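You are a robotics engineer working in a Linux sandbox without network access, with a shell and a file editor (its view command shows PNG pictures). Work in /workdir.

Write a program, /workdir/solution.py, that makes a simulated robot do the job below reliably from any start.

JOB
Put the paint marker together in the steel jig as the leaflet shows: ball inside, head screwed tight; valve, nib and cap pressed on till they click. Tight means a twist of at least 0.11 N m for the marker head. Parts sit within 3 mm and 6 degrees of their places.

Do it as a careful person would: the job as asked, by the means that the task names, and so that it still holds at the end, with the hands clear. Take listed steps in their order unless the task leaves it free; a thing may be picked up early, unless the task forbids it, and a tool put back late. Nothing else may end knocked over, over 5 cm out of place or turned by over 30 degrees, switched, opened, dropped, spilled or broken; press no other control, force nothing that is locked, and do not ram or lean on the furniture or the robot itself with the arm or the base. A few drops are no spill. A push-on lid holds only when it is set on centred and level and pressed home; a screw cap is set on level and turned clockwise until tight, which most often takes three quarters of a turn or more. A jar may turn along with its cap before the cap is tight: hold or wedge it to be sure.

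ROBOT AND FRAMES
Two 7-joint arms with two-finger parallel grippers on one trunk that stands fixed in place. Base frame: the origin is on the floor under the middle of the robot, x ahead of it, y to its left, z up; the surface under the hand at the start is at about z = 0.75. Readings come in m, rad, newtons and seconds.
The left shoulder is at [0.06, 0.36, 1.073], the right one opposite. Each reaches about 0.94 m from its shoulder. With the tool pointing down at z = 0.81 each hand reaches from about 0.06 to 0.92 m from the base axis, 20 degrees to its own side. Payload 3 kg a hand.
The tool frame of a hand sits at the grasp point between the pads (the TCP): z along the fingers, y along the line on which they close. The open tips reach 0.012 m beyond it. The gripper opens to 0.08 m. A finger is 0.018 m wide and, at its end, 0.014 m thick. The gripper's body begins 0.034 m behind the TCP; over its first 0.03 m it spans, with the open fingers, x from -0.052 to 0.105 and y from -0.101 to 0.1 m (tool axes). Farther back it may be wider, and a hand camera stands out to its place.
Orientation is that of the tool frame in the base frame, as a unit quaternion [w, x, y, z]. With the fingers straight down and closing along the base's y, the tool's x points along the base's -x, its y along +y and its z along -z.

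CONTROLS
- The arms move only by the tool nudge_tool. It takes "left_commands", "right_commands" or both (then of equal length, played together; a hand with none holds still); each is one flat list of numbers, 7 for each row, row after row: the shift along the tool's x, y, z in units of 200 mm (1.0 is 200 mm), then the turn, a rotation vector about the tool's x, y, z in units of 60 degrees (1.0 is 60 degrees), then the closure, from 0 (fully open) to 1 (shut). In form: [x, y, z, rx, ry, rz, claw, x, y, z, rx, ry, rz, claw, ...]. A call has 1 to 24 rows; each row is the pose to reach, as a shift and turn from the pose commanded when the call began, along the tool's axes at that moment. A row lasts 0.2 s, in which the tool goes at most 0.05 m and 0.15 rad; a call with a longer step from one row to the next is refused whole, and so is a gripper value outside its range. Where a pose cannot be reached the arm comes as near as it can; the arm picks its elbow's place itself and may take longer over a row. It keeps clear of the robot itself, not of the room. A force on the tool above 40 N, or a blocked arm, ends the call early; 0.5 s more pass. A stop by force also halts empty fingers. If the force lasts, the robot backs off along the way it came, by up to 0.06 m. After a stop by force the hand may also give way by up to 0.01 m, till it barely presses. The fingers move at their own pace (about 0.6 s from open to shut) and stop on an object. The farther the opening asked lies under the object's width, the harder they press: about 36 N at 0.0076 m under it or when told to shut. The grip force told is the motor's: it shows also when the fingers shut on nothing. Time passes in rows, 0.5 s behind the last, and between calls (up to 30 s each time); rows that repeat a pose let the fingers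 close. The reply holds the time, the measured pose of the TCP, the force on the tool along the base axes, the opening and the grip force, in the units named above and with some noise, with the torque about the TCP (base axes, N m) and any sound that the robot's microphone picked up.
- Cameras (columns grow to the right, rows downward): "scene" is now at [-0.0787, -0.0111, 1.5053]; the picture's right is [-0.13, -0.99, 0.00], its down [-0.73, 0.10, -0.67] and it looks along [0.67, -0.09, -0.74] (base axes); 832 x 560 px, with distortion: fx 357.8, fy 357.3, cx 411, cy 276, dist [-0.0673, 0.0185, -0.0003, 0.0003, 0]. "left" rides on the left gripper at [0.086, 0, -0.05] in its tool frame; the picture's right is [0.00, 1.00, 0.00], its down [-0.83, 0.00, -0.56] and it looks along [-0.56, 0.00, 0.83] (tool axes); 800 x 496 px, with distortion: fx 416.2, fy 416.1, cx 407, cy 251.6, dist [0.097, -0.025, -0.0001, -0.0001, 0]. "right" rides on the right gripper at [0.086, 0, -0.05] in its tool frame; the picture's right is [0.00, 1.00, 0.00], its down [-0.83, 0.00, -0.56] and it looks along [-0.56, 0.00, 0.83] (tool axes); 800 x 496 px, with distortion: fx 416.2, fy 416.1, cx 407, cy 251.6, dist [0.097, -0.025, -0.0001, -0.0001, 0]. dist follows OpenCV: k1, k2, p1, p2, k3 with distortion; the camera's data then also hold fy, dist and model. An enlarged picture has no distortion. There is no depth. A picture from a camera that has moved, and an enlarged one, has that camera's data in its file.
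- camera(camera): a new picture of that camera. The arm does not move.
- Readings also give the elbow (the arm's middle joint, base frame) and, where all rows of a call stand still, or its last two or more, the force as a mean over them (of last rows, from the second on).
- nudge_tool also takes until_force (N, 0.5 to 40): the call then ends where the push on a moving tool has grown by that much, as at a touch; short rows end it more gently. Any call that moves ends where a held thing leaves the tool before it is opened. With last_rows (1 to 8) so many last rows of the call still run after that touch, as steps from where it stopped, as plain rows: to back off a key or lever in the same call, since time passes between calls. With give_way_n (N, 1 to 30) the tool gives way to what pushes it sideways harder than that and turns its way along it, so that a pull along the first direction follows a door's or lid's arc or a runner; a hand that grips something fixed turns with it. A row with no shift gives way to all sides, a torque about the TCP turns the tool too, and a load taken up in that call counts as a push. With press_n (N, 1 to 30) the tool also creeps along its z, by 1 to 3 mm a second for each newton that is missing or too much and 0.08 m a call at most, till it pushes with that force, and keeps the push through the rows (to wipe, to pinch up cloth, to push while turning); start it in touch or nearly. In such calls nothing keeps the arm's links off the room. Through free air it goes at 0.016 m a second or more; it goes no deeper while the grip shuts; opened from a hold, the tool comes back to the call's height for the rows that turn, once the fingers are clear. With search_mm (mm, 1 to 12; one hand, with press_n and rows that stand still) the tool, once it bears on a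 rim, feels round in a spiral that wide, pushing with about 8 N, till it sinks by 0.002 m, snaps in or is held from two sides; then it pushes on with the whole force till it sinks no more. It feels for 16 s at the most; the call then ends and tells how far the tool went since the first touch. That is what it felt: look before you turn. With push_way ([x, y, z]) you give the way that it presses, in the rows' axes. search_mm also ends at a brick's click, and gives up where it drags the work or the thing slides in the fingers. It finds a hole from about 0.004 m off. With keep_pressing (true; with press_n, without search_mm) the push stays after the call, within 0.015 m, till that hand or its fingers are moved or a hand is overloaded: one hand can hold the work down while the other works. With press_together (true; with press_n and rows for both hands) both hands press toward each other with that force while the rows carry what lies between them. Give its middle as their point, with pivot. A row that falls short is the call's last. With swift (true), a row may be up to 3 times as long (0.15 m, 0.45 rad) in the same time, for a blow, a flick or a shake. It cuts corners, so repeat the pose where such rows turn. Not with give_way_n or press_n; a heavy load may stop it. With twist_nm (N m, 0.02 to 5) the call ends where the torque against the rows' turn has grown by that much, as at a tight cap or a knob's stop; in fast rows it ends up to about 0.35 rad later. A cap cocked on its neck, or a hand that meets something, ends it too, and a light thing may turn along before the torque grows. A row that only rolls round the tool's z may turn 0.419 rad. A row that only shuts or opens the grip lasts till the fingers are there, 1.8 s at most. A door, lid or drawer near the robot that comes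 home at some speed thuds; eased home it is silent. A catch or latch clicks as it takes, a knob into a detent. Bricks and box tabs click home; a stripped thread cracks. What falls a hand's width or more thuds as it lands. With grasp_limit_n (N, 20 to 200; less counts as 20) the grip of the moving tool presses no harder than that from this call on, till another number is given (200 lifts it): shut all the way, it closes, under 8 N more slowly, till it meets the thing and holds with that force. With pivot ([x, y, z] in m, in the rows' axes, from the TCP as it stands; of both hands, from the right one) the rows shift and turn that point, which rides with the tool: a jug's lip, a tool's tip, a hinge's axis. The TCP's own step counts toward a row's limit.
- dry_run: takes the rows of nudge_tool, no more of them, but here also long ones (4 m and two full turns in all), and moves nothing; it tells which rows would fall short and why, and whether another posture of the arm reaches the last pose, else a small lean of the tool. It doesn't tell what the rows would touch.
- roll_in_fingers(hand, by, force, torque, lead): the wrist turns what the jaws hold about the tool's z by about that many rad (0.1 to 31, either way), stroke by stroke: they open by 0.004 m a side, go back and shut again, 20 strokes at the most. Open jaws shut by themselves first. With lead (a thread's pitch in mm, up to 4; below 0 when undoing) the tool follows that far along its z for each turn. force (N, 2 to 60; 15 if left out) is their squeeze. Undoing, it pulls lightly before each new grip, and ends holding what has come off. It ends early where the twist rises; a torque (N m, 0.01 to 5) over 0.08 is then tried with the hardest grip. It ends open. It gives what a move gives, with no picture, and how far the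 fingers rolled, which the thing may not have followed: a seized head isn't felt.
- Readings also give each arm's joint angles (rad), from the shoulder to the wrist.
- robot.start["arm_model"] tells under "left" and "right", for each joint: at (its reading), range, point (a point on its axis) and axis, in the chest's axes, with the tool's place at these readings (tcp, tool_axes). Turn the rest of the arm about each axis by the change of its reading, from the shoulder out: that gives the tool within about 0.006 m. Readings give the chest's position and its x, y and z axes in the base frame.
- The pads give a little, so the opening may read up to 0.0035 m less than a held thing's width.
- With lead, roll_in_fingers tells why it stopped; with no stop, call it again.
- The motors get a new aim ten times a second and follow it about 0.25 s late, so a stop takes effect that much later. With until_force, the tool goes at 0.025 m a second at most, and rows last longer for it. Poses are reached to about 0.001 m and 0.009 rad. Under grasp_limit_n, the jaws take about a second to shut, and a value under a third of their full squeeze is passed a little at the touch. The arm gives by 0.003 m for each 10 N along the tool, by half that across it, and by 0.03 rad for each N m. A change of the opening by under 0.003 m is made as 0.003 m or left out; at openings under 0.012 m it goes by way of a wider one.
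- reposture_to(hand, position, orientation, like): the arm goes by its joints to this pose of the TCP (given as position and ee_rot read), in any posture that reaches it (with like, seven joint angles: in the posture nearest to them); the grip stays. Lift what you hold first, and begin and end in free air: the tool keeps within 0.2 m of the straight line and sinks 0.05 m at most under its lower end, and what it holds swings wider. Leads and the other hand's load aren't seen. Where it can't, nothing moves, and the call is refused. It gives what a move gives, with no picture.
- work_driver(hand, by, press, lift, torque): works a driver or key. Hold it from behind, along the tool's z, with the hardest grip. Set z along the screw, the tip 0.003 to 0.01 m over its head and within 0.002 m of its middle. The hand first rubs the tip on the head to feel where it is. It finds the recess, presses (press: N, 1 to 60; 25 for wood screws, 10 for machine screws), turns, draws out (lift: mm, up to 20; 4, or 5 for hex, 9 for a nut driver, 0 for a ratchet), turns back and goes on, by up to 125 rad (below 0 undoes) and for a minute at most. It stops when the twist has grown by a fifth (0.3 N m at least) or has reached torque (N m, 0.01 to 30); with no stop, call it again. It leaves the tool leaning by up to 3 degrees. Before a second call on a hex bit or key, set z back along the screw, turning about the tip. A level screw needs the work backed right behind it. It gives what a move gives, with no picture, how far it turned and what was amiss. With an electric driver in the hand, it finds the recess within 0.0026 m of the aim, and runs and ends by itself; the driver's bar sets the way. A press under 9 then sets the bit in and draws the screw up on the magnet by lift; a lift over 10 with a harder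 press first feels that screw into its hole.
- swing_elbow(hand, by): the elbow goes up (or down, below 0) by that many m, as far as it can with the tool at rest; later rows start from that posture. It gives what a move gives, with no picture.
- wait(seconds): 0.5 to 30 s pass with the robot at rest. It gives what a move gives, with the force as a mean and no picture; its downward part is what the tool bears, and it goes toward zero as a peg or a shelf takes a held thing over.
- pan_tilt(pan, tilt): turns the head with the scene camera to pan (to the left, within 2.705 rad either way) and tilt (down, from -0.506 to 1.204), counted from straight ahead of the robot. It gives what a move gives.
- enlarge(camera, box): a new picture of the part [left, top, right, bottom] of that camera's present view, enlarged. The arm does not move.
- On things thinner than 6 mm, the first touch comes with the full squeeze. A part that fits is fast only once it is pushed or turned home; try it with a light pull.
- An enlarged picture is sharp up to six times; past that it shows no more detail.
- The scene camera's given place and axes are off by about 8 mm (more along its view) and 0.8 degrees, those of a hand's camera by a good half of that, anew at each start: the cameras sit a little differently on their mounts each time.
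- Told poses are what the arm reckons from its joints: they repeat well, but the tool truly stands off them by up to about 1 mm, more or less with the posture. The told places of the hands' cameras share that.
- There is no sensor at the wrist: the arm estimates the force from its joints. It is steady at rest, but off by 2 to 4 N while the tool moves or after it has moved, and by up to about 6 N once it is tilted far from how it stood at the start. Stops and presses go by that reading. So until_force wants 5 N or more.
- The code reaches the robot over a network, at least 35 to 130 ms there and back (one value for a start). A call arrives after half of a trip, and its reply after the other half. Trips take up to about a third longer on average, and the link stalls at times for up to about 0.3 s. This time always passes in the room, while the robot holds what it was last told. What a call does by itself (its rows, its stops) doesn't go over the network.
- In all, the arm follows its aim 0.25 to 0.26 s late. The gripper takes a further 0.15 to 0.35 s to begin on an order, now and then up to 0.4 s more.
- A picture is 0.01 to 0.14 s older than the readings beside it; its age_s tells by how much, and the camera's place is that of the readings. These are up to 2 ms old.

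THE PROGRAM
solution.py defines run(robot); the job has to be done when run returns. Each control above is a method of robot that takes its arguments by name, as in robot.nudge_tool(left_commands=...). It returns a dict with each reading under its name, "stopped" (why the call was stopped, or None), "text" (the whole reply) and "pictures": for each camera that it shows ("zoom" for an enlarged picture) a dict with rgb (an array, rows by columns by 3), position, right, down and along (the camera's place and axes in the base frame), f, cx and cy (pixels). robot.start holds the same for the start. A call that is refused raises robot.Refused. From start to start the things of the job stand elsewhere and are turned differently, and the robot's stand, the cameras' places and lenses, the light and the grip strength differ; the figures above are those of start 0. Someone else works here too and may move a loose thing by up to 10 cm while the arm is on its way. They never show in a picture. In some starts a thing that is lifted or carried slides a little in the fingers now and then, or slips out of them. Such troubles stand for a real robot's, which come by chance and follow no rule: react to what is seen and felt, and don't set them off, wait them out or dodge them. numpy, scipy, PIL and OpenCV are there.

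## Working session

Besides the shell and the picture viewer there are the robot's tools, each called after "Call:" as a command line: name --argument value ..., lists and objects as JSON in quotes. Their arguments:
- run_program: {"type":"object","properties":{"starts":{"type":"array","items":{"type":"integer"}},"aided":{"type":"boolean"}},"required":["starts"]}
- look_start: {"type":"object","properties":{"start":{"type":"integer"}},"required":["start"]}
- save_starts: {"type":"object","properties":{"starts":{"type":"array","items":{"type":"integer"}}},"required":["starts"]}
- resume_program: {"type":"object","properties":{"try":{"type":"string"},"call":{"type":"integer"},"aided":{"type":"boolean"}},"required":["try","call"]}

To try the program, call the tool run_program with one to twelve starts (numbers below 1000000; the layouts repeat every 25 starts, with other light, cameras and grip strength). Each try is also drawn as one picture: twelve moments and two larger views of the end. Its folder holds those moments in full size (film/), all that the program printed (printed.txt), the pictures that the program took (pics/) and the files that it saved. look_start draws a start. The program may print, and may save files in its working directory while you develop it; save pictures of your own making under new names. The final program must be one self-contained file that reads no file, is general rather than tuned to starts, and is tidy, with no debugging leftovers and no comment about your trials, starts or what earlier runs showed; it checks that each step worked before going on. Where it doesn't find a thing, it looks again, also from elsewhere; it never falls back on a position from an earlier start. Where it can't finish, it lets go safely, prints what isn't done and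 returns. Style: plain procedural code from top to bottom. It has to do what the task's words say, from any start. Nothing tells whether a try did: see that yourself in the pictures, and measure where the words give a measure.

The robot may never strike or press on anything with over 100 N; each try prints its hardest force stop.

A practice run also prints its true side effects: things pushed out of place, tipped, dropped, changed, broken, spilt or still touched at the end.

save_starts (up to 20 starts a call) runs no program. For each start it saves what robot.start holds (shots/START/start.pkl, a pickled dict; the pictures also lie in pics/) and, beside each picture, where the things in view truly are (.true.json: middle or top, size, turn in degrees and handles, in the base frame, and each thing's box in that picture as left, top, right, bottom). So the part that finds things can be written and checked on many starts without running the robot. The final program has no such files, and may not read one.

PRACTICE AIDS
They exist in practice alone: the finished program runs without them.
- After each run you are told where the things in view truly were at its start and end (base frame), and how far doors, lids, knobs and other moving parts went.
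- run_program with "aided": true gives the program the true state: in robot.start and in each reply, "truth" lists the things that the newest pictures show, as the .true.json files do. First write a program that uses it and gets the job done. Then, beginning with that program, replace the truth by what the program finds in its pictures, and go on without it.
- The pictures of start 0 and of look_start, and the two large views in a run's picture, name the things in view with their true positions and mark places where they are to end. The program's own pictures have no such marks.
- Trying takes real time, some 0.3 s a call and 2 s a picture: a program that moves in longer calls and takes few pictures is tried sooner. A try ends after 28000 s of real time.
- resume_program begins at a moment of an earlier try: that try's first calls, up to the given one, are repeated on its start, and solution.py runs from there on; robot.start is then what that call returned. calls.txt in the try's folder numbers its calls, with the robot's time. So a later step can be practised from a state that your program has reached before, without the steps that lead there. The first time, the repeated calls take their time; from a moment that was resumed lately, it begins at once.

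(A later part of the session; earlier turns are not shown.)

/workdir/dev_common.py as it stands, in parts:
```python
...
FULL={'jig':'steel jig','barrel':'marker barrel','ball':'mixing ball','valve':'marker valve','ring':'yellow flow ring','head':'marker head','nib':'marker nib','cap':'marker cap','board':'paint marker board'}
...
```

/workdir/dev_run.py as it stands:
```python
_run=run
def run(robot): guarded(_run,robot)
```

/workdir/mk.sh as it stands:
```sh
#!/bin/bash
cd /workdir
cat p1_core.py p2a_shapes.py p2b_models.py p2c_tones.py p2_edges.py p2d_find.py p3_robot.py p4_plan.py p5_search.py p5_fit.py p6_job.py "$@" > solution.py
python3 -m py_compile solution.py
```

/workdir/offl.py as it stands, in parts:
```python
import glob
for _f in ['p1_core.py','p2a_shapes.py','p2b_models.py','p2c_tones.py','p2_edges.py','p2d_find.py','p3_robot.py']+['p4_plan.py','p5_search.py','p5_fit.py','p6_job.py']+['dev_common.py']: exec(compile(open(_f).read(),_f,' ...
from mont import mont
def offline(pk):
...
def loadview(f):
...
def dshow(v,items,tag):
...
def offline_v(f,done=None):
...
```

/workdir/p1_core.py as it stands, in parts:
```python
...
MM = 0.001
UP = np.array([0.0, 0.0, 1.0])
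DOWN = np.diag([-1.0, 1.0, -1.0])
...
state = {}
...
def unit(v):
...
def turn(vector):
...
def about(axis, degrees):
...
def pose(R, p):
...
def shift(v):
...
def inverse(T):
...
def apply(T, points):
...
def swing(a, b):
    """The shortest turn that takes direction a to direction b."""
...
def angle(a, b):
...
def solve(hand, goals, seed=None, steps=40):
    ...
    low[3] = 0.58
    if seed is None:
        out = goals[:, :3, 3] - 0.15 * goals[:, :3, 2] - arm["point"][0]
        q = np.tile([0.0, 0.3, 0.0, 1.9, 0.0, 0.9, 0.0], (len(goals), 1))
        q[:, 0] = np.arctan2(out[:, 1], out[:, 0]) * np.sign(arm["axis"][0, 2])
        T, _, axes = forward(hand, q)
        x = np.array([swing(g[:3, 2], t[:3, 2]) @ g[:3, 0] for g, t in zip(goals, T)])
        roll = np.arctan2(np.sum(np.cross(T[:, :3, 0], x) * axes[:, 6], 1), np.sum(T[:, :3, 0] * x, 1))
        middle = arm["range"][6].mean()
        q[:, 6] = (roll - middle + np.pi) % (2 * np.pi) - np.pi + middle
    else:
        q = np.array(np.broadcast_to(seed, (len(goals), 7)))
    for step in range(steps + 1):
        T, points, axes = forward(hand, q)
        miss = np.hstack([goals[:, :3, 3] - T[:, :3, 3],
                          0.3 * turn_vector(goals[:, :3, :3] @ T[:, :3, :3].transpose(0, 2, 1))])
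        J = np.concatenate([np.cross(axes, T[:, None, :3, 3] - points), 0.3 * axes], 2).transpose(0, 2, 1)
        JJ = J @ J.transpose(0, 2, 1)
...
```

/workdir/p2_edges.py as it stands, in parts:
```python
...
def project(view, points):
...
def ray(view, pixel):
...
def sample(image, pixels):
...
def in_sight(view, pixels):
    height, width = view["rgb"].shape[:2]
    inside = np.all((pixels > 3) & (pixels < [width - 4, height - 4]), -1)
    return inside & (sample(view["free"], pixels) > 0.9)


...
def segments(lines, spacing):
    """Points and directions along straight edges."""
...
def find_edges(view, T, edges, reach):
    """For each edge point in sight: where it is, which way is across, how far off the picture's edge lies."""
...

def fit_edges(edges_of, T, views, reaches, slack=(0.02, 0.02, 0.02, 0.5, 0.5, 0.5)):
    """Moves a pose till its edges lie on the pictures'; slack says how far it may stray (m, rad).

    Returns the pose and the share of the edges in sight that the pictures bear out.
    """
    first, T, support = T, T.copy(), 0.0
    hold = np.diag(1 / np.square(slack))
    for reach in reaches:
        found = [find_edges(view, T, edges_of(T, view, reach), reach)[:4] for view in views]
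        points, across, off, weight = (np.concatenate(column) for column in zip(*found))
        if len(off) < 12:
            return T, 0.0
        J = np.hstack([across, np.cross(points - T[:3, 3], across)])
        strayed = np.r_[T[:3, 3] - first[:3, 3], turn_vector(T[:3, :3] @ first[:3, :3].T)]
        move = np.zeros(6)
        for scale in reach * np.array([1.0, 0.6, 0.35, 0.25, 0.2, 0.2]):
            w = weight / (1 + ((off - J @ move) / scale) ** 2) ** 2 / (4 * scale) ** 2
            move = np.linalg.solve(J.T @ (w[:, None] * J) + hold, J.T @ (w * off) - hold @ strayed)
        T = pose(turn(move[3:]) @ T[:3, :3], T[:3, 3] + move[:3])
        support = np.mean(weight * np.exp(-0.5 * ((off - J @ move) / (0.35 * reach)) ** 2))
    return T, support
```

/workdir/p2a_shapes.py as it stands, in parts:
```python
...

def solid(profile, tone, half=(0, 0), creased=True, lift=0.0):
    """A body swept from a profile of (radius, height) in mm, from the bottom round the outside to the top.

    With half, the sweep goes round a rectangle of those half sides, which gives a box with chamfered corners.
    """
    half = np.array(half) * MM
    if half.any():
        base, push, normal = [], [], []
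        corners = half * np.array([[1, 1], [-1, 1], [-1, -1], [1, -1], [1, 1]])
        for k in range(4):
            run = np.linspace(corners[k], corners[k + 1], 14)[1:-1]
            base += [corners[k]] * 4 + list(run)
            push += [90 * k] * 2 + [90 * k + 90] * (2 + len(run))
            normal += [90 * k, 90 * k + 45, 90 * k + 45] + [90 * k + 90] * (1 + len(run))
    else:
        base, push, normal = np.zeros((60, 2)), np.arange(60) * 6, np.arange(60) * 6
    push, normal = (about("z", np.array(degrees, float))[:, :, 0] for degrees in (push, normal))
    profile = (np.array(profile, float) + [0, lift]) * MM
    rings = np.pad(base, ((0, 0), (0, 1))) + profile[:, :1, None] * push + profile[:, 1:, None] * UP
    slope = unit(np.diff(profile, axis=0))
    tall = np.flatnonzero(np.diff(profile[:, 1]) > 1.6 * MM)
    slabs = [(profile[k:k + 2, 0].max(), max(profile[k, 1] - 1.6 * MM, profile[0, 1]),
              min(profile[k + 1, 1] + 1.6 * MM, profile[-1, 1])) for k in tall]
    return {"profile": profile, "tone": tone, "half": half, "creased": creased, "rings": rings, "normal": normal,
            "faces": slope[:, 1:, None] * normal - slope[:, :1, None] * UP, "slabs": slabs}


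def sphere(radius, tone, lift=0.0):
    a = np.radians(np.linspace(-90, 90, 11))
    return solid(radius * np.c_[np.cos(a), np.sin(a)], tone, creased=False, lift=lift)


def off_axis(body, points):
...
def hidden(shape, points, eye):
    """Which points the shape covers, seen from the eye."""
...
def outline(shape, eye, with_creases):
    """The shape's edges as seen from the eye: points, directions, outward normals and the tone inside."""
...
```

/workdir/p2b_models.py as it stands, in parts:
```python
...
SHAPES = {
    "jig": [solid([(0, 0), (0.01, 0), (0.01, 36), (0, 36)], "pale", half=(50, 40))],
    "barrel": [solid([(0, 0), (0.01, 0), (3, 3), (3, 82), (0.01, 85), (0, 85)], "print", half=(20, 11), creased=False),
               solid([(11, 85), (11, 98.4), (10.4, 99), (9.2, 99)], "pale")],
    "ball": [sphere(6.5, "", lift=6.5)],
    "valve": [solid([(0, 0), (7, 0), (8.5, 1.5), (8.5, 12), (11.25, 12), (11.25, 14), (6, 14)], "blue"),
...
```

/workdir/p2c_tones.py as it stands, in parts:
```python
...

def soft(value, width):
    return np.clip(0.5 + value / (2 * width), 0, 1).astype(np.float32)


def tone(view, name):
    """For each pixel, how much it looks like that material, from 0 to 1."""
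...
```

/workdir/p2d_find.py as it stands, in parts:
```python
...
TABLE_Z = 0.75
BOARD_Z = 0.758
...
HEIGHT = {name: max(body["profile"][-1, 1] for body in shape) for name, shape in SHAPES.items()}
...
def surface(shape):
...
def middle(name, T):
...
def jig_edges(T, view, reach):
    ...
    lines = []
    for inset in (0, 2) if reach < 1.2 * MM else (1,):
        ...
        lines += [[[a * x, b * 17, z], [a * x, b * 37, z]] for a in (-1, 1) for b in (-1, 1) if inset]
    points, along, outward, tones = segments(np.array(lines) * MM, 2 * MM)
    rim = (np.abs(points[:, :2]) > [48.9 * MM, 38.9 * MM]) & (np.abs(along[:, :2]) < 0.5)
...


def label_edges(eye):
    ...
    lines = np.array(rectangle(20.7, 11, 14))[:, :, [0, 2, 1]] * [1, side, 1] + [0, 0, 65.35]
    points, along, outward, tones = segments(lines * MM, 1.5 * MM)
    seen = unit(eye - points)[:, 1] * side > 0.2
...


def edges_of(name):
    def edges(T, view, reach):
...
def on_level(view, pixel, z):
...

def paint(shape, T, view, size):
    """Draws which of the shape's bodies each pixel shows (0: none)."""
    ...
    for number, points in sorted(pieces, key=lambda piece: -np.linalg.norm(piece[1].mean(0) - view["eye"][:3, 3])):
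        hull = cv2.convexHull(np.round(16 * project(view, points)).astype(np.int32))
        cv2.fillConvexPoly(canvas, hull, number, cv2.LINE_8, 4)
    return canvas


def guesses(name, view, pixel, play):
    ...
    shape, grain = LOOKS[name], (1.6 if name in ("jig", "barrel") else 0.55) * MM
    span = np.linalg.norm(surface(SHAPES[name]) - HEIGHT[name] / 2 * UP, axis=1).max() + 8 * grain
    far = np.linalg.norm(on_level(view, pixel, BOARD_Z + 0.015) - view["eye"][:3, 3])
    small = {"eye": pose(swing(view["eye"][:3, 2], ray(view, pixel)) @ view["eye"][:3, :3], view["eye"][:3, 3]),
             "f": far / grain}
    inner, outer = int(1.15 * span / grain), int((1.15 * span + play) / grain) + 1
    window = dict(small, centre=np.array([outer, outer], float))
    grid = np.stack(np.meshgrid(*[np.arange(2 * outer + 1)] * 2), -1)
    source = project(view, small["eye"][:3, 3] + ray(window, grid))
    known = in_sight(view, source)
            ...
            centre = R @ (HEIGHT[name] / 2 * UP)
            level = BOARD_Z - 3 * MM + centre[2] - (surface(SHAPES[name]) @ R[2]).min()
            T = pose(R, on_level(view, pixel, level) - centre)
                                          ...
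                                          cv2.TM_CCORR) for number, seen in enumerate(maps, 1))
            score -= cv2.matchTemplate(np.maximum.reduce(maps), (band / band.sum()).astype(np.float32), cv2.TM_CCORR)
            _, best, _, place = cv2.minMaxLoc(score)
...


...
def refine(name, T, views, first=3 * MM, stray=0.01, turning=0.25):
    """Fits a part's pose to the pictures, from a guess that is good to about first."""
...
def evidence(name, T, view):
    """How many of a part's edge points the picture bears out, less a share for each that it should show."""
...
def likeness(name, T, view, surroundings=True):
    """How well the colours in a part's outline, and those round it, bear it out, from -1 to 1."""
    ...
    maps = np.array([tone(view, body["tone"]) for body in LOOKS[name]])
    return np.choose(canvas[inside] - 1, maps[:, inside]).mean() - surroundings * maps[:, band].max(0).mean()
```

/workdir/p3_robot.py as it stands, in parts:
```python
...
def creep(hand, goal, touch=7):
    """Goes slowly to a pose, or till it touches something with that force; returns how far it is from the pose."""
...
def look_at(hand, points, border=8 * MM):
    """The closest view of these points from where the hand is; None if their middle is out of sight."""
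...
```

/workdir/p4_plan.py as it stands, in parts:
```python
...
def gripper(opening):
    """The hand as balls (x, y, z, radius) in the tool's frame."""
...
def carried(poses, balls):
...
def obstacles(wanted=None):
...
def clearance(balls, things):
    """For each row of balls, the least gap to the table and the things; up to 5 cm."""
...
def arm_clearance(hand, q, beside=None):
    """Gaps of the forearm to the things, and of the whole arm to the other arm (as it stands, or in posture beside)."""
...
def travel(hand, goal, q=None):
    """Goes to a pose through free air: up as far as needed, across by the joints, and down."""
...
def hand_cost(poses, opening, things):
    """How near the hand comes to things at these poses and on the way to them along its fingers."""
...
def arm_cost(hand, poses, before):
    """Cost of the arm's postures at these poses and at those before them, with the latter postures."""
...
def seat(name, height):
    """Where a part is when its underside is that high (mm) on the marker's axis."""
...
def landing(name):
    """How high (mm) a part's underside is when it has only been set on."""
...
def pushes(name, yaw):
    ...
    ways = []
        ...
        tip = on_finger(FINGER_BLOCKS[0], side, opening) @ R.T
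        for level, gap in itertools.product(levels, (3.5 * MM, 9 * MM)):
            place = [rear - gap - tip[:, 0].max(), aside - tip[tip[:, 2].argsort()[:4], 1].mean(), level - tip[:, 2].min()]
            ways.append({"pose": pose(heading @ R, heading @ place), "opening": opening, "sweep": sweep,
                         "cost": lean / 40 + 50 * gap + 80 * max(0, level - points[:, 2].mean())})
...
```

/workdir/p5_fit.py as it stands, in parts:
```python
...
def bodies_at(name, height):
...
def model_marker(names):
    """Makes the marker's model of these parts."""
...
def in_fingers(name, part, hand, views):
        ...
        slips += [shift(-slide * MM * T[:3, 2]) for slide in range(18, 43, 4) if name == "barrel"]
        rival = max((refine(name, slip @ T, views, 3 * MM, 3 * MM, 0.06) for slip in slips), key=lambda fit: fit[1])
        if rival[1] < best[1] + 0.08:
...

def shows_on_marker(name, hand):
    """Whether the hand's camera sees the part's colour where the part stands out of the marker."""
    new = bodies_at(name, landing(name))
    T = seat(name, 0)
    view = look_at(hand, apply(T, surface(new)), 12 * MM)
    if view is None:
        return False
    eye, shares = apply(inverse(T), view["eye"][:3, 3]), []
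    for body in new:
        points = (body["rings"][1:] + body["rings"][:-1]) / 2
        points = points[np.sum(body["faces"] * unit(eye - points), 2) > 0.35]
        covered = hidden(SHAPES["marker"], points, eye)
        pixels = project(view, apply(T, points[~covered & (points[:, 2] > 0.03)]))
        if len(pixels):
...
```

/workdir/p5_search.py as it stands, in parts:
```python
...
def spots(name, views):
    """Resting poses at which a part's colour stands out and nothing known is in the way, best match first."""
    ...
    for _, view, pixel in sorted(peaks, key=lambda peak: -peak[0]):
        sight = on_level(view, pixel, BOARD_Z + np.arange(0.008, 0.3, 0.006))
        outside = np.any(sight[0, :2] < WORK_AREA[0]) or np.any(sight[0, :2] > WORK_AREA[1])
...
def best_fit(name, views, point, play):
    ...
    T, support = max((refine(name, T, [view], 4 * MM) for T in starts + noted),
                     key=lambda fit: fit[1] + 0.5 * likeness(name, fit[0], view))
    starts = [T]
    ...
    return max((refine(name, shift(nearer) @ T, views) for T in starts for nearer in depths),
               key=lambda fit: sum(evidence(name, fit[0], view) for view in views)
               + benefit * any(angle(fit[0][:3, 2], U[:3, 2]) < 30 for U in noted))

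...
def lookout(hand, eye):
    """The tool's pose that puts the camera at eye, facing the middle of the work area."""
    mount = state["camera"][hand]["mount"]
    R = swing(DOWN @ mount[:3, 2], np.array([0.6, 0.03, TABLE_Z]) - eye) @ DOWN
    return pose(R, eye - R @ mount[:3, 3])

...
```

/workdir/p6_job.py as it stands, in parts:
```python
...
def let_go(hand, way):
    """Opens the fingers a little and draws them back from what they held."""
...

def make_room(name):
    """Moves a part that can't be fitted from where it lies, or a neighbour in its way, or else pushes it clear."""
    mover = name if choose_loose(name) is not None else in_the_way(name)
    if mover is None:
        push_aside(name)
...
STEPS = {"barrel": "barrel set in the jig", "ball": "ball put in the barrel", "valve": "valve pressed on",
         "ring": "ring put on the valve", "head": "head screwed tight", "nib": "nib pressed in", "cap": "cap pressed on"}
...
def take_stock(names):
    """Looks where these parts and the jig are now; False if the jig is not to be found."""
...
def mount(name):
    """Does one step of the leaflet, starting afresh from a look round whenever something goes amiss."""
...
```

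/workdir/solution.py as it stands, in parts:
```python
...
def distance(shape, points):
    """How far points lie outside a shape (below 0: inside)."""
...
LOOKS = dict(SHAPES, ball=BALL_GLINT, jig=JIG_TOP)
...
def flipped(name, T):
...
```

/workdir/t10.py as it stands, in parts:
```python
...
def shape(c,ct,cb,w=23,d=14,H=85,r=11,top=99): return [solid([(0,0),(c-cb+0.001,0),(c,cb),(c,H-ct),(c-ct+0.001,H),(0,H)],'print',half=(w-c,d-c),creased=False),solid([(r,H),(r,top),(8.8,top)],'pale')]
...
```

```bash
cd /workdir && cat > t42.py <<'EOF'
import glob,re,numpy as np
vec=lambda s:np.array([float(x) for x in re.findall(r'-?\d+\.?\d*',re.search(r'\[(.*?)\]',s)[1])])
for d in sorted(glob.glob('runs/02[4-9]_start*')+glob.glob('runs/03*_start*')):
    L=[l for l in open(d+'/printed.txt') if l.strip()]
    for i,l in enumerate(L):
        m=re.match(r'The (\w+) slipped',l)
        if not m: continue
        try:
            n=m[1]; g=[k for k in range(i) if 'gripped' in L[k]][-1]
            jig=[vec(x) for x in L[:i] if 'seen jig' in x][-1]
            at=[x for x in L[i:i+40] if 'seen '+n in x and float(x.split('col')[1].split()[0])>0.55]
            stage='lining up' if any('watched' in x for x in L[g:i]) else 'carry'
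            print(d[5:],n,stage,'from',vec(L[g]).round(),'to',vec(at[0]).round() if at else None,'jig dist %.0f'%np.linalg.norm((vec(at[0])-jig)[:2]) if at else '')
        except Exception as e: print(d,n,'?',e)
EOF
python3 t42.py 2>&1 | cut -c1-150
```

```text
runs/025_start38 barrel ? operands could not be broadcast together with shapes (6,) (2,) 
028_start103 barrel carry from [772. -59. 769.] to [410. -38. 773.] jig dist 290
028_start103 cap carry from [806.  98. 781.] to None 
028_start108 nib carry from [829.  -5. 766.] to [ 806. -102.  758.] jig dist 266
028_start108 cap carry from [354.  29. 770.] to [379. 152. 765.] jig dist 279
028_start119 barrel carry from [ 796. -148.  778.] to [552. -47. 774.] jig dist 130
029_start216 valve carry from [702. 109. 788.] to [703. 108. 771.] jig dist 105
029_start216 ring carry from [608.  19. 773.] to [629.  20. 762.] jig dist 133
029_start217 valve carry from [ 515. -155.  777.] to [ 525. -155.  771.] jig dist 179
029_start220 barrel carry from [772. -37. 831.] to [642.   2. 783.] jig dist 172
030_start224 cap carry from [476.  95. 770.] to [556. -25. 772.] jig dist 207
030_start228 nib carry from [555. 278. 768.] to [563. 276. 758.] jig dist 281
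030_start240 nib carry from [705. 117. 774.] to [694. 115. 766.] jig dist 123
030_start240 cap carry from [469. 122. 777.] to [520. 116. 775.] jig dist 127
031_start257 nib carry from [658. 210. 764.] to [656. 273. 758.] jig dist 275
```

```bash
cd /workdir && python3 - <<'EOF'
def sub(f,a,b):
    s=open(f).read(); assert s.count(a)==1,(f,a,s.count(a)); open(f,'w').write(s.replace(a,b))
sub('p2d_find.py','''def paint(shape''','''def floor_seen(name, view, pixel):
    """The height of what a part at that pixel lies on: the board, or the jig if it has fallen beside the barrel."""
    if name != "jig" and "jig" in state["at"] and "marker" in state["at"]:
        top = state["at"]["jig"] @ shift(HEIGHT["jig"] * UP)
        if off_axis(SHAPES["jig"][0], apply(inverse(top), on_level(view, pixel, top[2, 3]))) < 0:
            return top[2, 3] + 3 * MM
    return BOARD_Z


def paint(shape''')
sub('p2d_find.py','''    far = np.linalg.norm(on_level(view, pixel, BOARD_Z + 0.015) - view["eye"][:3, 3])
''','''    floor = floor_seen(name, view, pixel)
    far = np.linalg.norm(on_level(view, pixel, floor + 0.015) - view["eye"][:3, 3])
''')
sub('p2d_find.py','level = BOARD_Z - 3 * MM + centre[2]','level = floor - 3 * MM + centre[2]')
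sub('p5_search.py','sight = on_level(view, pixel, BOARD_Z + np.arange(0.008, 0.3, 0.006))','sight = on_level(view, pixel, floor_seen(name, view, pixel) + np.arange(0.008, 0.3, 0.006))')
sub('p6_job.py','''            make_room(name)
            take_stock(list(STEPS))
''','''            make_room(name)
            if not take_stock(list(STEPS)):
                return
''')
EOF
cat > dev_inject.py <<'EOF'
_fit=fit
def fit(name,way):
    if name in ('valve','ring','cap','head') and name not in state.setdefault('injected',[]):
        state['injected'].append(name); hand=way['hand']; J=state['at']['jig']; best=None
        for x,y in [(0,30),(0,-30),(38,24),(-38,24),(38,-24),(-38,-24),(39,0),(-39,0)]:
            P=J@shift(np.array([x,y,42])*MM)@pose(about('z',np.arange(0,360,15.)),[0,0,0])@inverse(state['held'][hand][1])
            c=hand_cost(P,way['opening'],obstacles()); m,q=arm_cost(hand,P,shift(0.09*UP)@P); k=np.argmin(c+m)
            if best is None or (c+m)[k]<best[0]: best=((c+m)[k],P[k],q[k])
        print('NOTE inject',name,best[0])
        if np.isfinite(best[0]) and travel(hand,shift(0.09*UP)@best[1],best[2]):
            creep(hand,best[1]); let_go(hand,way); return False
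    return _fit(name,way)
EOF
./mk.sh dev_common.py dev_inject.py dev_run.py
```

```text
(no output)
```

Call:
run_program --starts '[297,289,273]' --aided true

```text
start 297: the program ran to its end; ended at 997 s after 616 calls; force stops 0; side effects: none; picture: runs/032_start297/film.png
truly, at the start (base frame, m): steel jig middle [0.603, -0.002, 0.776], turned 179.0 degrees; marker barrel middle [0.734, 0.006, 0.807], turned -32.0 degrees; mixing ball middle [0.479, 0.131, 0.764], turned -133.0 degrees; yellow flow ring middle [0.748, 0.114, 0.762], turned -96.0 degrees; marker valve middle [0.664, 0.096, 0.771], turned 1.0 degrees; marker head middle [0.425, 0.021, 0.766], turned -178.0 degrees; marker nib middle [0.715, 0.06, 0.765], turned -21.0 degrees; marker cap middle [0.524, 0.123, 0.772], turned 146.0 degrees; paint marker leaflet middle [0.65, -0.348, 0.883], turned -180.0 degrees; purple tape roll middle [0.468, -0.211, 0.772], turned 0.0 degrees; paint marker board middle [0.63, 0.05, 0.761], turned -180.0 degrees
truly, at the end (base frame, m): steel jig middle [0.603, -0.002, 0.776], turned 179.0 degrees; marker barrel middle [0.603, -0.002, 0.819], turned 179.0 degrees; yellow flow ring middle [0.603, -0.003, 0.876], turned 80.0 degrees; marker valve middle [0.603, -0.002, 0.87], turned 105.0 degrees; marker head middle [0.603, -0.002, 0.879], turned 169.0 degrees; marker nib middle [0.603, -0.002, 0.905], turned 37.0 degrees; marker cap middle [0.603, -0.002, 0.909], turned 1.0 degrees

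start 289: the program ran to its end; ended at 461 s after 387 calls; force stops 0; side effects: none; picture: runs/032_start289/film.png
truly, at the start (base frame, m): steel jig middle [0.68, 0.01, 0.776], turned -180.0 degrees; marker barrel middle [0.777, 0.047, 0.807], turned -172.0 degrees; mixing ball middle [0.707, 0.104, 0.764], turned 29.0 degrees; yellow flow ring middle [0.633, 0.135, 0.762], turned -37.0 degrees; marker valve middle [0.809, 0.113, 0.771], turned -67.0 degrees; marker head middle [0.583, 0.014, 0.774], turned -129.0 degrees; marker nib middle [0.739, 0.161, 0.758], turned 105.0 degrees; marker cap middle [0.552, 0.104, 0.772], turned 155.0 degrees; paint marker leaflet middle [0.7, -0.348, 0.883], turned -180.0 degrees; purple tape roll middle [0.518, -0.211, 0.772], turned 0.0 degrees; paint marker board middle [0.68, 0.05, 0.761], turned -180.0 degrees
truly, at the end (base frame, m): steel jig middle [0.68, 0.01, 0.776], turned -180.0 degrees; marker barrel middle [0.681, 0.01, 0.819], turned -180.0 degrees; mixing ball middle [0.68, 0.01, 0.78], turned 149.0 degrees; yellow flow ring middle [0.633, 0.135, 0.762], turned -37.0 degrees; marker valve middle [0.644, 0.034, 0.807], turned -82.0 degrees; marker head middle [0.582, 0.015, 0.774], turned 152.0 degrees; marker nib middle [0.739, 0.161, 0.758], turned 105.0 degrees; marker cap middle [0.552, 0.106, 0.773], turned 125.0 degrees

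start 273: the program ran to its end; ended at 1155 s after 711 calls; force stops 0; side effects: none; picture: runs/032_start273/film.png
truly, at the start (base frame, m): steel jig middle [0.649, -0.07, 0.776], turned 107.0 degrees; marker barrel middle [0.757, -0.046, 0.807], turned 10.0 degrees; mixing ball middle [0.731, 0.075, 0.764], turned -146.0 degrees; yellow flow ring middle [0.569, 0.098, 0.759], turned -124.0 degrees; marker valve middle [0.68, 0.101, 0.763], turned -151.0 degrees; marker head middle [0.558, -0.108, 0.767], turned -21.0 degrees; marker nib middle [0.625, 0.025, 0.765], turned 93.0 degrees; marker cap middle [0.505, 0.058, 0.773], turned 60.0 degrees; purple tape roll middle [0.468, -0.261, 0.772], turned 0.0 degrees; paint marker leaflet middle [0.65, -0.398, 0.883], turned -180.0 degrees; paint marker board middle [0.63, 0.0, 0.761], turned 180.0 degrees
truly, at the end (base frame, m): steel jig middle [0.649, -0.07, 0.776], turned 107.0 degrees; marker barrel middle [0.649, -0.07, 0.819], turned 107.0 degrees; mixing ball middle [0.65, -0.07, 0.78], turned -144.0 degrees; yellow flow ring middle [0.649, -0.07, 0.876], turned 173.0 degrees; marker valve middle [0.649, -0.07, 0.87], turned -20.0 degrees; marker head middle [0.649, -0.07, 0.879], turned -131.0 degrees; marker nib middle [0.649, -0.07, 0.905], turned -21.0 degrees; marker cap middle [0.649, -0.07, 0.909], turned 90.0 degrees
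```

```bash
cd /workdir && python3 dg.py 032; sed -n '/NOTE inject valve/,$p' runs/032_start289/printed.txt | grep -E "valve|jig" | head -8 | cut -c1-170; ls runs/032_start289/*.jpg | sed -n 48,60p | tr '\n' ' '
```

```text
start273 L23: J[0.38,-0.54,0.17] ok@44 |barrelR ok@121 |ballL <thud> NOTE neck 0.95 ok@181 |valveL NOTE inject valve inf <snap> ok@251 |ringR NOTE inject ring inf ok@316 |head~R down |headL NOTE inject head 0.3331620800236015 |headL lost:head(0.42,0.39) shows42/0.67 ok@484 |nib~L down |nibR <snap> ok@584 |capR NOTE inject cap 1.862541349856951 |capL <snap> ok@705 The marker is put together.
start289 L14: J[-0.28,0.67,0.27] ok@39 |barrelL ok@104 |ballL <thud> NOTE neck 1.13 ok@162 |valveL NOTE inject valve 0.24762891457355737 shows172/0.40 shows172/0.40 shows172/0.40 Not done: valve pressed on, ring put on the valve, head scre
start297 L22: J[0.15,-0.05,1.23] ok@44 |barrelL ok@119 |ballR <thud> NOTE neck 1.49 ok@179 |valveR NOTE inject valve inf <snap> ok@250 |ringL NOTE inject ring inf ok@310 |headR NOTE inject head 0.4661466212084531 |headR ok@450 |nibL <snap> ok@506 |capL NOTE inject cap 0.29032153760583457 |capL <snap> ok@610 The marker is put together.
NOTE inject valve 0.24762891457355737
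   seen jig 1 sup 0.56 col 0.83 [679.86   9.29 776.58] ax [0. 0. 1.] err [-0.14 -0.71  0.58] tilt 0/0 gap -2.5
      shows valve left 172 0.40
   seen jig 1 sup 0.55 col 0.83 [679.89   9.29 776.57] ax [0. 0. 1.] err [-0.11 -0.71  0.57] tilt 0/0 gap -2.6
      shows valve left 172 0.40
   seen jig 1 sup 0.54 col 0.83 [679.38  10.2  776.58] ax [0. 0. 1.] err [-0.62  0.2   0.58] tilt 0/0 gap -2.9
      shows valve left 172 0.40
Not done: valve pressed on, ring put on the valve, head screwed tight, nib pressed in, cap pressed on.
runs/032_start289/d048_head.jpg runs/032_start289/d049_cap.jpg runs/032_start289/d050_valve.jpg runs/032_start289/d051_ring.jpg runs/032_start289/d052_nib.jpg runs/032_start289/d053_board.jpg runs/032_start289/d054_valve.jpg runs/032_start289/d055_jig.jpg runs/032_start289/d056_head.jpg runs/032_start289/d057_cap.jpg runs/032_start289/d058_ring.jpg runs/032_start289/d059_nib.jpg runs/032_start289/d060_tile.jpg 
```

```bash
cd /workdir && cat > t43.py <<'EOF'
exec(open('offl.py').read())
import sys
def tiles(d,k0):
    F=[f for f in sorted(glob.glob(d+'/v*_tile.pkl'))][k0:k0+4]
    v,p=offline_v(F[0],done=2 if k0 else 0); 
    if state['board'] is None: offline(d+'/s0.pkl'); state['at']={n:T for n,T in state['at'].items() if n in('jig','barrel','head','cap')}
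    V=[loadview(f)[0] for f in F]; c=np.array(p['truth'][FULL['valve']]['centre'])
    S=spots('valve',V); print(d[-8:],[('%.2f'%s,int(1000*np.linalg.norm(middle('valve',T)-c))) for s,T in S[:4]],flush=True)
    return V,S
V,S=tiles('runs/032_start289',4)
for d in sorted(glob.glob('runs/030_start*')): tiles(d,0)
EOF
python3 t43.py; python3 - <<'EOF'
def sub(f,a,b):
    s=open(f).read(); assert s.count(a)==1,(f,a,s.count(a)); open(f,'w').write(s.replace(a,b))
sub('p2d_find.py','cv2.matchTemplate(np.maximum.reduce(maps), (band','cv2.matchTemplate(maps[0], (band')
sub('p2d_find.py','surroundings * maps[:, band].max(0).mean()','surroundings * maps[0, band].mean()')
EOF
echo; python3 t43.py
```

```text
start289 [('0.39', 1), ('0.34', 1)]
start212 [('0.64', 6), ('0.06', 16)]
start213 [('0.78', 7), ('0.20', 7)]
start214 [('0.80', 4)]
start215 [('0.72', 3), ('0.71', 3)]
start217 [('0.74', 6)]
start224 [('0.80', 4), ('0.80', 4)]
start228 [('0.79', 7)]
start232 [('0.76', 9)]
start236 [('0.80', 8), ('0.80', 8)]
start240 [('0.67', 3), ('0.66', 3)]
start243 [('0.76', 5), ('0.72', 5)]
start244 [('0.75', 3), ('0.74', 3)]

start289 [('0.84', 1), ('0.84', 1)]
start212 [('0.71', 6), ('0.06', 18)]
start213 [('0.82', 7), ('0.23', 8)]
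start214 [('0.85', 4)]
start215 [('0.84', 3), ('0.84', 3)]
start217 [('0.80', 6)]
start224 [('0.86', 4), ('0.85', 4)]
start228 [('0.87', 7)]
start232 [('0.81', 9)]
start236 [('0.85', 8), ('0.85', 9)]
start240 [('0.84', 3), ('0.84', 3)]
start243 [('0.79', 5), ('0.74', 5)]
start244 [('0.84', 3), ('0.83', 3)]
```

```bash
cd /workdir && python3 - <<'EOF'
s=open('p5_fit.py').read()
a=s.index('def shows_on_marker')
s=s[:a]+'''def shows_on_marker(name, hand):
    """Whether the hand's camera sees the part's colour where the part stands out of the marker."""
    body, T = bodies_at(name, landing(name))[0], seat(name, 0)
    view = look_at(hand, apply(T, surface([body])), 12 * MM)
    if view is None:
        return False
    eye, points = apply(inverse(T), view["eye"][:3, 3]), (body["rings"][1:] + body["rings"][:-1]) / 2
    points = points[(np.sum(body["faces"] * unit(eye - points), 2) > 0.35) & (points[..., 2] > 0.03)]
    pixels = project(view, apply(T, points[~hidden(SHAPES["marker"], points, eye)]))
    shares = sample(tone(view, body["tone"]), pixels)[in_sight(view, pixels)] if len(pixels) else []
    dshow(view, [(T, lambda T, v, r: outline([body], eye, True))], name + '_on'); print('      shows', name, hand, len(shares), '%.2f' % np.mean(list(shares) + [0]))  #DEV
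    return len(shares) > 10 and np.mean(shares) > 0.5
'''
open('p5_fit.py','w').write(s)
EOF
cat > t44.py <<'EOF'
exec(open('offl.py').read())
import io,contextlib
for n,k in (('valve',2),('barrel',0)):
  out=[]
  for f in sorted(glob.glob('runs/03[02]_*/v*_%s_on.pkl'%n)+glob.glob('runs/029_*/v*_%s_on.pkl'%n)):
    v,p=offline_v(f,k); model_marker(state['done']+[n]); look_at=lambda *a:v
    b=io.StringIO()
    with contextlib.redirect_stdout(b): shows_on_marker(n,'left')
    out.append('/'.join(b.getvalue().split()[-2:]))
  print(n,*out)
EOF
python3 t44.py
```

```text
valve 66/0.73 60/0.97 64/0.97 64/0.90 64/0.97 64/0.97 60/0.95 60/0.96 63/0.93 58/0.73 59/0.72 60/0.91 64/0.97 64/0.68 60/0.97 60/0.95 62/0.96 60/0.70 65/0.97 66/0.97 58/0.90 21/0.89 65/0.97 58/0.75 56/0.00 56/0.00 56/0.00 61/0.72
barrel 116/0.98 90/0.90 94/0.98 98/0.99 71/0.98 36/0.91 116/0.99 36/0.86 36/0.96 98/0.98 93/0.98 100/0.98 98/0.99 73/0.99 98/0.95 98/0.99 116/0.95 116/0.97 97/0.98 89/0.99 100/0.95 116/0.95 116/0.99 116/0.92 87/0.99 116/0.92
```

```bash
cd /workdir && python3 - <<'EOF'
s=open('p1_core.py').read()
if not s.startswith('"""'):
    s='''"""Puts the paint marker together in the steel jig: barrel, ball, valve, ring, head, nib and cap.

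The hand cameras find each part by its colour and measure it by fitting its edges. A hand picks the part
in a way that lets it be fitted upright, both cameras line it up over the marker, and it is lowered by
feel. Each step is checked by sight, by its click or by the twist before the next one begins.
"""
'''+s
    open('p1_core.py','w').write(s)
EOF
cat > mkfinal.sh <<'EOF'
#!/bin/bash
cd /workdir
cat p1_core.py p2a_shapes.py p2b_models.py p2c_tones.py p2_edges.py p2d_find.py p3_robot.py p4_plan.py p5_search.py p5_fit.py p6_job.py | grep -v '#DEV$' > solution.py
python3 -m py_compile solution.py && python3 lint.py
EOF
cat > lint.py <<'EOF'
import ast,builtins,collections
src=open('solution.py').read(); t=ast.parse(src)
loads=collections.Counter(n.id for n in ast.walk(t) if isinstance(n,ast.Name) and isinstance(n.ctx,ast.Load))
top=set()
for n in t.body:
    if isinstance(n,ast.FunctionDef): top.add(n.name)
    elif isinstance(n,ast.Assign): top|={x.id for a in n.targets for x in ast.walk(a) if isinstance(x,ast.Name)}
    elif isinstance(n,(ast.Import,ast.ImportFrom)): top|={a.asname or a.name for a in n.names}
print('unused top:',[n for n in top if not loads[n] and n!='run'])
for f in t.body:
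    if isinstance(f,ast.FunctionDef):
        st={n.id for n in ast.walk(f) if isinstance(n,ast.Name) and isinstance(n.ctx,ast.Store)}|{a.arg for a in ast.walk(f) if isinstance(a,ast.arg)}|{g.name for g in ast.walk(f) if isinstance(g,ast.FunctionDef) and g is not f}
        ld={n.id for n in ast.walk(f) if isinstance(n,ast.Name) and isinstance(n.ctx,ast.Load)}
        u=st-ld-{'_'}; un=ld-st-top-set(dir(builtins)); sh=st&top
        if u or un or sh: print(f.name,'unused',u or '','undefined',un or '','shadows',sh or '')
L=src.split('\n'); print(len(L),'lines; over 120:',[(i+1,len(l)) for i,l in enumerate(L) if len(l)>120])
EOF
chmod +x mkfinal.sh; ./mkfinal.sh; grep -n "print(" solution.py
```

```text
unused top: []
solve unused  undefined  shadows {'middle'}
solid unused  undefined  shadows {'tone', 'run'}
sphere unused  undefined  shadows {'tone'}
soft unused  undefined  shadows {'width'}
in_sight unused  undefined  shadows {'width'}
fit_edges unused  undefined  shadows {'edges_of'}
jig_edges unused {'view', 'tones', 'T'} undefined  shadows 
label_edges unused {'tones', 'outward'} undefined  shadows 
paint unused  undefined  shadows {'hull'}
guesses unused  undefined  shadows {'grid', 'span'}
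order unused  undefined {'refusal'} shadows 
finger_edges unused {'T', 'reach'} undefined  shadows 
board_edges unused {'view', 'T', 'reach'} undefined  shadows 
best_fit unused  undefined  shadows {'fit'}
lookout unused  undefined  shadows {'mount'}
in_fingers unused  undefined  shadows {'fit'}
find_again unused  undefined  shadows {'fit'}
1915 lines; over 120: [(909, 133), (1030, 125), (1096, 123), (1174, 128), (1238, 122), (1309, 123), (1365, 123), (1440, 132), (1558, 121), (1718, 131), (1774, 121)]
1462:        print("The %s slipped out of the fingers." % state["held"].pop(hand)[0])
1914:    print("Not done: " + ", ".join(left) + "." if left else "The marker is put together.")
```

```bash
cd /workdir && python3 - <<'EOF'
def sub(f,a,b,n=1):
    s=open(f).read(); assert s.count(a)==n,(f,a,s.count(a)); open(f,'w').write(s.replace(a,b))
sub('p1_core.py','''        middle = arm["range"][6].mean()
        q[:, 6] = (roll - middle + np.pi) % (2 * np.pi) - np.pi + middle''','''        centre = arm["range"][6].mean()
        q[:, 6] = (roll - centre + np.pi) % (2 * np.pi) - np.pi + centre''')
sub('p2a_shapes.py','def solid(profile, tone,','def solid(profile, material,')
sub('p2a_shapes.py','''            run = np.linspace(corners[k], corners[k + 1], 14)[1:-1]
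            base += [corners[k]] * 4 + list(run)
            push += [90 * k] * 2 + [90 * k + 90] * (2 + len(run))
            normal += [90 * k, 90 * k + 45, 90 * k + 45] + [90 * k + 90] * (1 + len(run))''','''            side = np.linspace(corners[k], corners[k + 1], 14)[1:-1]
            base += [corners[k]] * 4 + list(side)
            push += [90 * k] * 2 + [90 * k + 90] * (2 + len(side))
            normal += [90 * k, 90 * k + 45, 90 * k + 45] + [90 * k + 90] * (1 + len(side))''')
sub('p2a_shapes.py','''    return {"profile": profile, "tone": tone, "half": half, "creased": creased, "rings": rings, "normal": normal,
''','''    return {"profile": profile, "tone": material, "half": half, "creased": creased, "rings": rings, "normal": normal,
''')
sub('p2a_shapes.py','def sphere(radius, tone,','def sphere(radius, material,')
sub('p2a_shapes.py','np.sin(a)], tone, creased','np.sin(a)], material, creased')
sub('p2c_tones.py','''def soft(value, width):
    return np.clip(0.5 + value / (2 * width), 0, 1)''','''def soft(value, blur):
    return np.clip(0.5 + value / (2 * blur), 0, 1)''')
sub('p2_edges.py','''    height, width = view["rgb"].shape[:2]
    inside = np.all((pixels > 3) & (pixels < [width - 4, height - 4]), -1)''','''    rows, columns = view["rgb"].shape[:2]
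    inside = np.all((pixels > 3) & (pixels < [columns - 4, rows - 4]), -1)''')
sub('p2_edges.py','def fit_edges(edges_of, T','def fit_edges(edges, T')
sub('p2_edges.py','find_edges(view, T, edges_of(T, view, reach), reach)','find_edges(view, T, edges(T, view, reach), reach)')
sub('p2_edges.py','''    Returns the pose and the share''','''    edges(T, view, reach) gives the edges to be sought within each reach in turn.
    Returns the pose and the share''')
sub('p2d_find.py','''    points, along, outward, tones = segments(np.array(lines) * MM, 2 * MM)''','''    points, along, outward, _ = segments(np.array(lines) * MM, 2 * MM)''')
sub('p2d_find.py','''    points, along, outward, tones = segments(lines * MM, 1.5 * MM)''','''    points, along = segments(lines * MM, 1.5 * MM)[:2]''')
sub('p2d_find.py','''        hull = cv2.convexHull(np.round(16 * project(view, points)).astype(np.int32))
        cv2.fillConvexPoly(canvas, hull,''','''        border = cv2.convexHull(np.round(16 * project(view, points)).astype(np.int32))
        cv2.fillConvexPoly(canvas, border,''')
sub('p2d_find.py','    span = np.linalg.norm(surface','    size = np.linalg.norm(surface')
sub('p2d_find.py','int(1.15 * span / grain), int((1.15 * span + play)','int(1.15 * size / grain), int((1.15 * size + play)')
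sub('p2d_find.py','    grid = np.stack(np.meshgrid(*[np.arange(2 * outer + 1)] * 2), -1)','    cells = np.stack(np.meshgrid(*[np.arange(2 * outer + 1)] * 2), -1)')
sub('p2d_find.py','ray(window, grid)','ray(window, cells)')
sub('p5_search.py','key=lambda fit: fit[1] + 0.5 * likeness(name, fit[0], view))','key=lambda found: found[1] + 0.5 * likeness(name, found[0], view))')
sub('p5_search.py','''key=lambda fit: sum(evidence(name, fit[0], view) for view in views)
               + benefit * any(angle(fit[0][:3, 2]''','''key=lambda found: sum(evidence(name, found[0], view) for view in views)
               + benefit * any(angle(found[0][:3, 2]''')
sub('p5_search.py','''    mount = state["camera"][hand]["mount"]
    R = swing(DOWN @ mount[:3, 2], np.array([0.6, 0.03, TABLE_Z]) - eye) @ DOWN
    return pose(R, eye - R @ mount[:3, 3])''','''    camera = state["camera"][hand]["mount"]
    R = swing(DOWN @ camera[:3, 2], np.array([0.6, 0.03, TABLE_Z]) - eye) @ DOWN
    return pose(R, eye - R @ camera[:3, 3])''')
sub('p5_fit.py','''        rival = max((refine(name, slip @ T, views, 3 * MM, 3 * MM, 0.06) for slip in slips), key=lambda fit: fit[1])''','''        rival = max((refine(name, slip @ T, views, 3 * MM, 3 * MM, 0.06) for slip in slips), key=lambda found: found[1])''')
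sub('p5_fit.py','key=lambda fit: fit[1])','key=lambda found: found[1])')
EOF
./mkfinal.sh; awk 'length>120{print FILENAME":"FNR": "$0}' p*.py | grep -v '#DEV$'
```

```text
unused top: []
jig_edges unused {'view', 'T'} undefined  shadows 
order unused  undefined {'refusal'} shadows 
finger_edges unused {'T', 'reach'} undefined  shadows 
board_edges unused {'view', 'T', 'reach'} undefined  shadows 
1916 lines; over 120: [(910, 133), (1031, 125), (1097, 123), (1175, 128), (1239, 122), (1310, 123), (1366, 123), (1441, 132), (1559, 121), (1719, 131), (1775, 121)]
p4_plan.py:206:         cost = 1.5 * (aside / across) ** 2 + abs(lean) / 90 + 0.4 * (lean > 0) + 0.5 * (not -65 < lean < 35) + 0.3 * (low != lows[0])
p4_plan.py:327:     room = np.min([np.abs(edge) + 0.012] + [distance(shape, apply(inverse(T), cells)) for T, shape, _ in obstacles()[1:]], 0)
p4_plan.py:393:             place = [rear - gap - tip[:, 0].max(), aside - tip[tip[:, 2].argsort()[:4], 1].mean(), level - tip[:, 2].min()]
p5_fit.py:10:     return [solid(body["profile"] / MM, body["tone"], body["half"] / MM, body["creased"], height) for body in SHAPES[name]]
p5_fit.py:66:             fits.append(refine(name, shift(aside * view["eye"][:3, 0]) @ state["at"][name], [view], 4 * MM, 4 * MM, 0.012))
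p5_search.py:55:         seen = cv2.resize(tone(view, LOOKS[name][0]["tone"]) * view["free"], None, fx=0.5, fy=0.5, interpolation=cv2.INTER_AREA)
p5_search.py:120:         starts += noted + [flipped(name, T) @ shift(along * MM * UP) for along in ((0, 14) if name == "barrel" else (0,))]
p6_job.py:10:     free = np.isfinite(strain) & (clearance(carried(beside, gripper(0.08)), obstacles()) > 0.012) & (arm_clearance(hand, q) > 0.012)
p6_job.py:135:     goals = [(option["part"] @ inverse(in_hand), option["q"]) for option in sorted(options, key=lambda o: o["cost"])[:5]]
p6_job.py:301:     inner, outer = (sample(light, project(view, apply(seat("marker", 10), centres + radius * MM * circle))) for radius in (4.8, 8))
p6_job.py:361:          "ring": "ring put on the valve", "head": "head screwed tight", "nib": "nib pressed in", "cap": "cap pressed on"}
```

```bash
cd /workdir && python3 - <<'EOF'
def sub(f,a,b,n=1):
    s=open(f).read(); assert s.count(a)==n,(f,a,s.count(a)); open(f,'w').write(s.replace(a,b))
sub('p4_plan.py',''' + abs(lean) / 90 + 0.4 * (lean > 0) + 0.5 * (not -65 < lean < 35) + 0.3 * (low != lows[0])
''',''' + 0.3 * (low != lows[0])
        cost += abs(lean) / 90 + 0.4 * (lean > 0) + 0.5 * (not -65 < lean < 35)
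''')
sub('p4_plan.py','''    room = np.min([np.abs(edge) + 0.012] + [distance(shape, apply(inverse(T), cells)) for T, shape, _ in obstacles()[1:]], 0)
''','''    gaps = [distance(shape, apply(inverse(T), cells)) for T, shape, _ in obstacles()[1:]]
    room = np.min([np.abs(edge) + 0.012] + gaps, 0)
''')
sub('p4_plan.py','''        for level, gap in itertools.product(levels, (3.5 * MM, 9 * MM)):
            place = [rear - gap - tip[:, 0].max(), aside - tip[tip[:, 2].argsort()[:4], 1].mean(), level - tip[:, 2].min()]
''','''        lowest = tip[tip[:, 2].argsort()[:4]]
        for level, gap in itertools.product(levels, (3.5 * MM, 9 * MM)):
            place = [rear - gap - tip[:, 0].max(), aside - lowest[:, 1].mean(), level - lowest[0, 2]]
''')
sub('p5_fit.py','''body["creased"], height) for body in SHAPES[name]]''','''body["creased"], height)
            for body in SHAPES[name]]''')
sub('p5_fit.py','''            fits.append(refine(name, shift(aside * view["eye"][:3, 0]) @ state["at"][name], [view], 4 * MM, 4 * MM, 0.012))
''','''            start = shift(aside * view["eye"][:3, 0]) @ state["at"][name]
            fits.append(refine(name, start, [view], 4 * MM, 4 * MM, 0.012))
''')
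sub('p5_search.py','''        seen = cv2.resize(tone(view, LOOKS[name][0]["tone"]) * view["free"], None, fx=0.5, fy=0.5, interpolation=cv2.INTER_AREA)
''','''        seen = tone(view, LOOKS[name][0]["tone"]) * view["free"]
        seen = cv2.resize(seen, None, fx=0.5, fy=0.5, interpolation=cv2.INTER_AREA)
''')
sub('p5_search.py','''        starts += noted + [flipped(name, T) @ shift(along * MM * UP) for along in ((0, 14) if name == "barrel" else (0,))]
''','''        alongs = (0, 14) if name == "barrel" else (0,)
        starts += noted + [flipped(name, T) @ shift(along * MM * UP) for along in alongs]
''')
sub('p6_job.py','''    free = np.isfinite(strain) & (clearance(carried(beside, gripper(0.08)), obstacles()) > 0.012) & (arm_clearance(hand, q) > 0.012)
    views = []
    for stop in list(beside[free][:1]) + [here]:''','''    gaps = np.minimum(clearance(carried(beside, gripper(0.08)), obstacles()), arm_clearance(hand, q))
    views = []
    for stop in list(beside[np.isfinite(strain) & (gaps > 0.012)][:1]) + [here]:''')
sub('p6_job.py','''    goals = [(option["part"] @ inverse(in_hand), option["q"]) for option in sorted(options, key=lambda o: o["cost"])[:5]]
''','''    options.sort(key=lambda option: option["cost"])
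    goals = [(option["part"] @ inverse(in_hand), option["q"]) for option in options[:5]]
''')
sub('p6_job.py','''centres + radius * MM * circle))) for radius in (4.8, 8))''','''centres + radius * MM * circle)))
                    for radius in (4.8, 8))''')
sub('p6_job.py','''"nib": "nib pressed in", "cap": "cap pressed on"}''','''"nib": "nib pressed in",
         "cap": "cap pressed on"}''')
EOF
./mkfinal.sh; mkdir -p bak3; cp p*.py solution.py bak3/; grep -n -i -E "trial|start [0-9]|debug|earlier run|layout" solution.py
```

```text
unused top: []
jig_edges unused {'view', 'T'} undefined  shadows 
order unused  undefined {'refusal'} shadows 
finger_edges unused {'reach', 'T'} undefined  shadows 
board_edges unused {'reach', 'view', 'T'} undefined  shadows 
1926 lines; over 120: []
```

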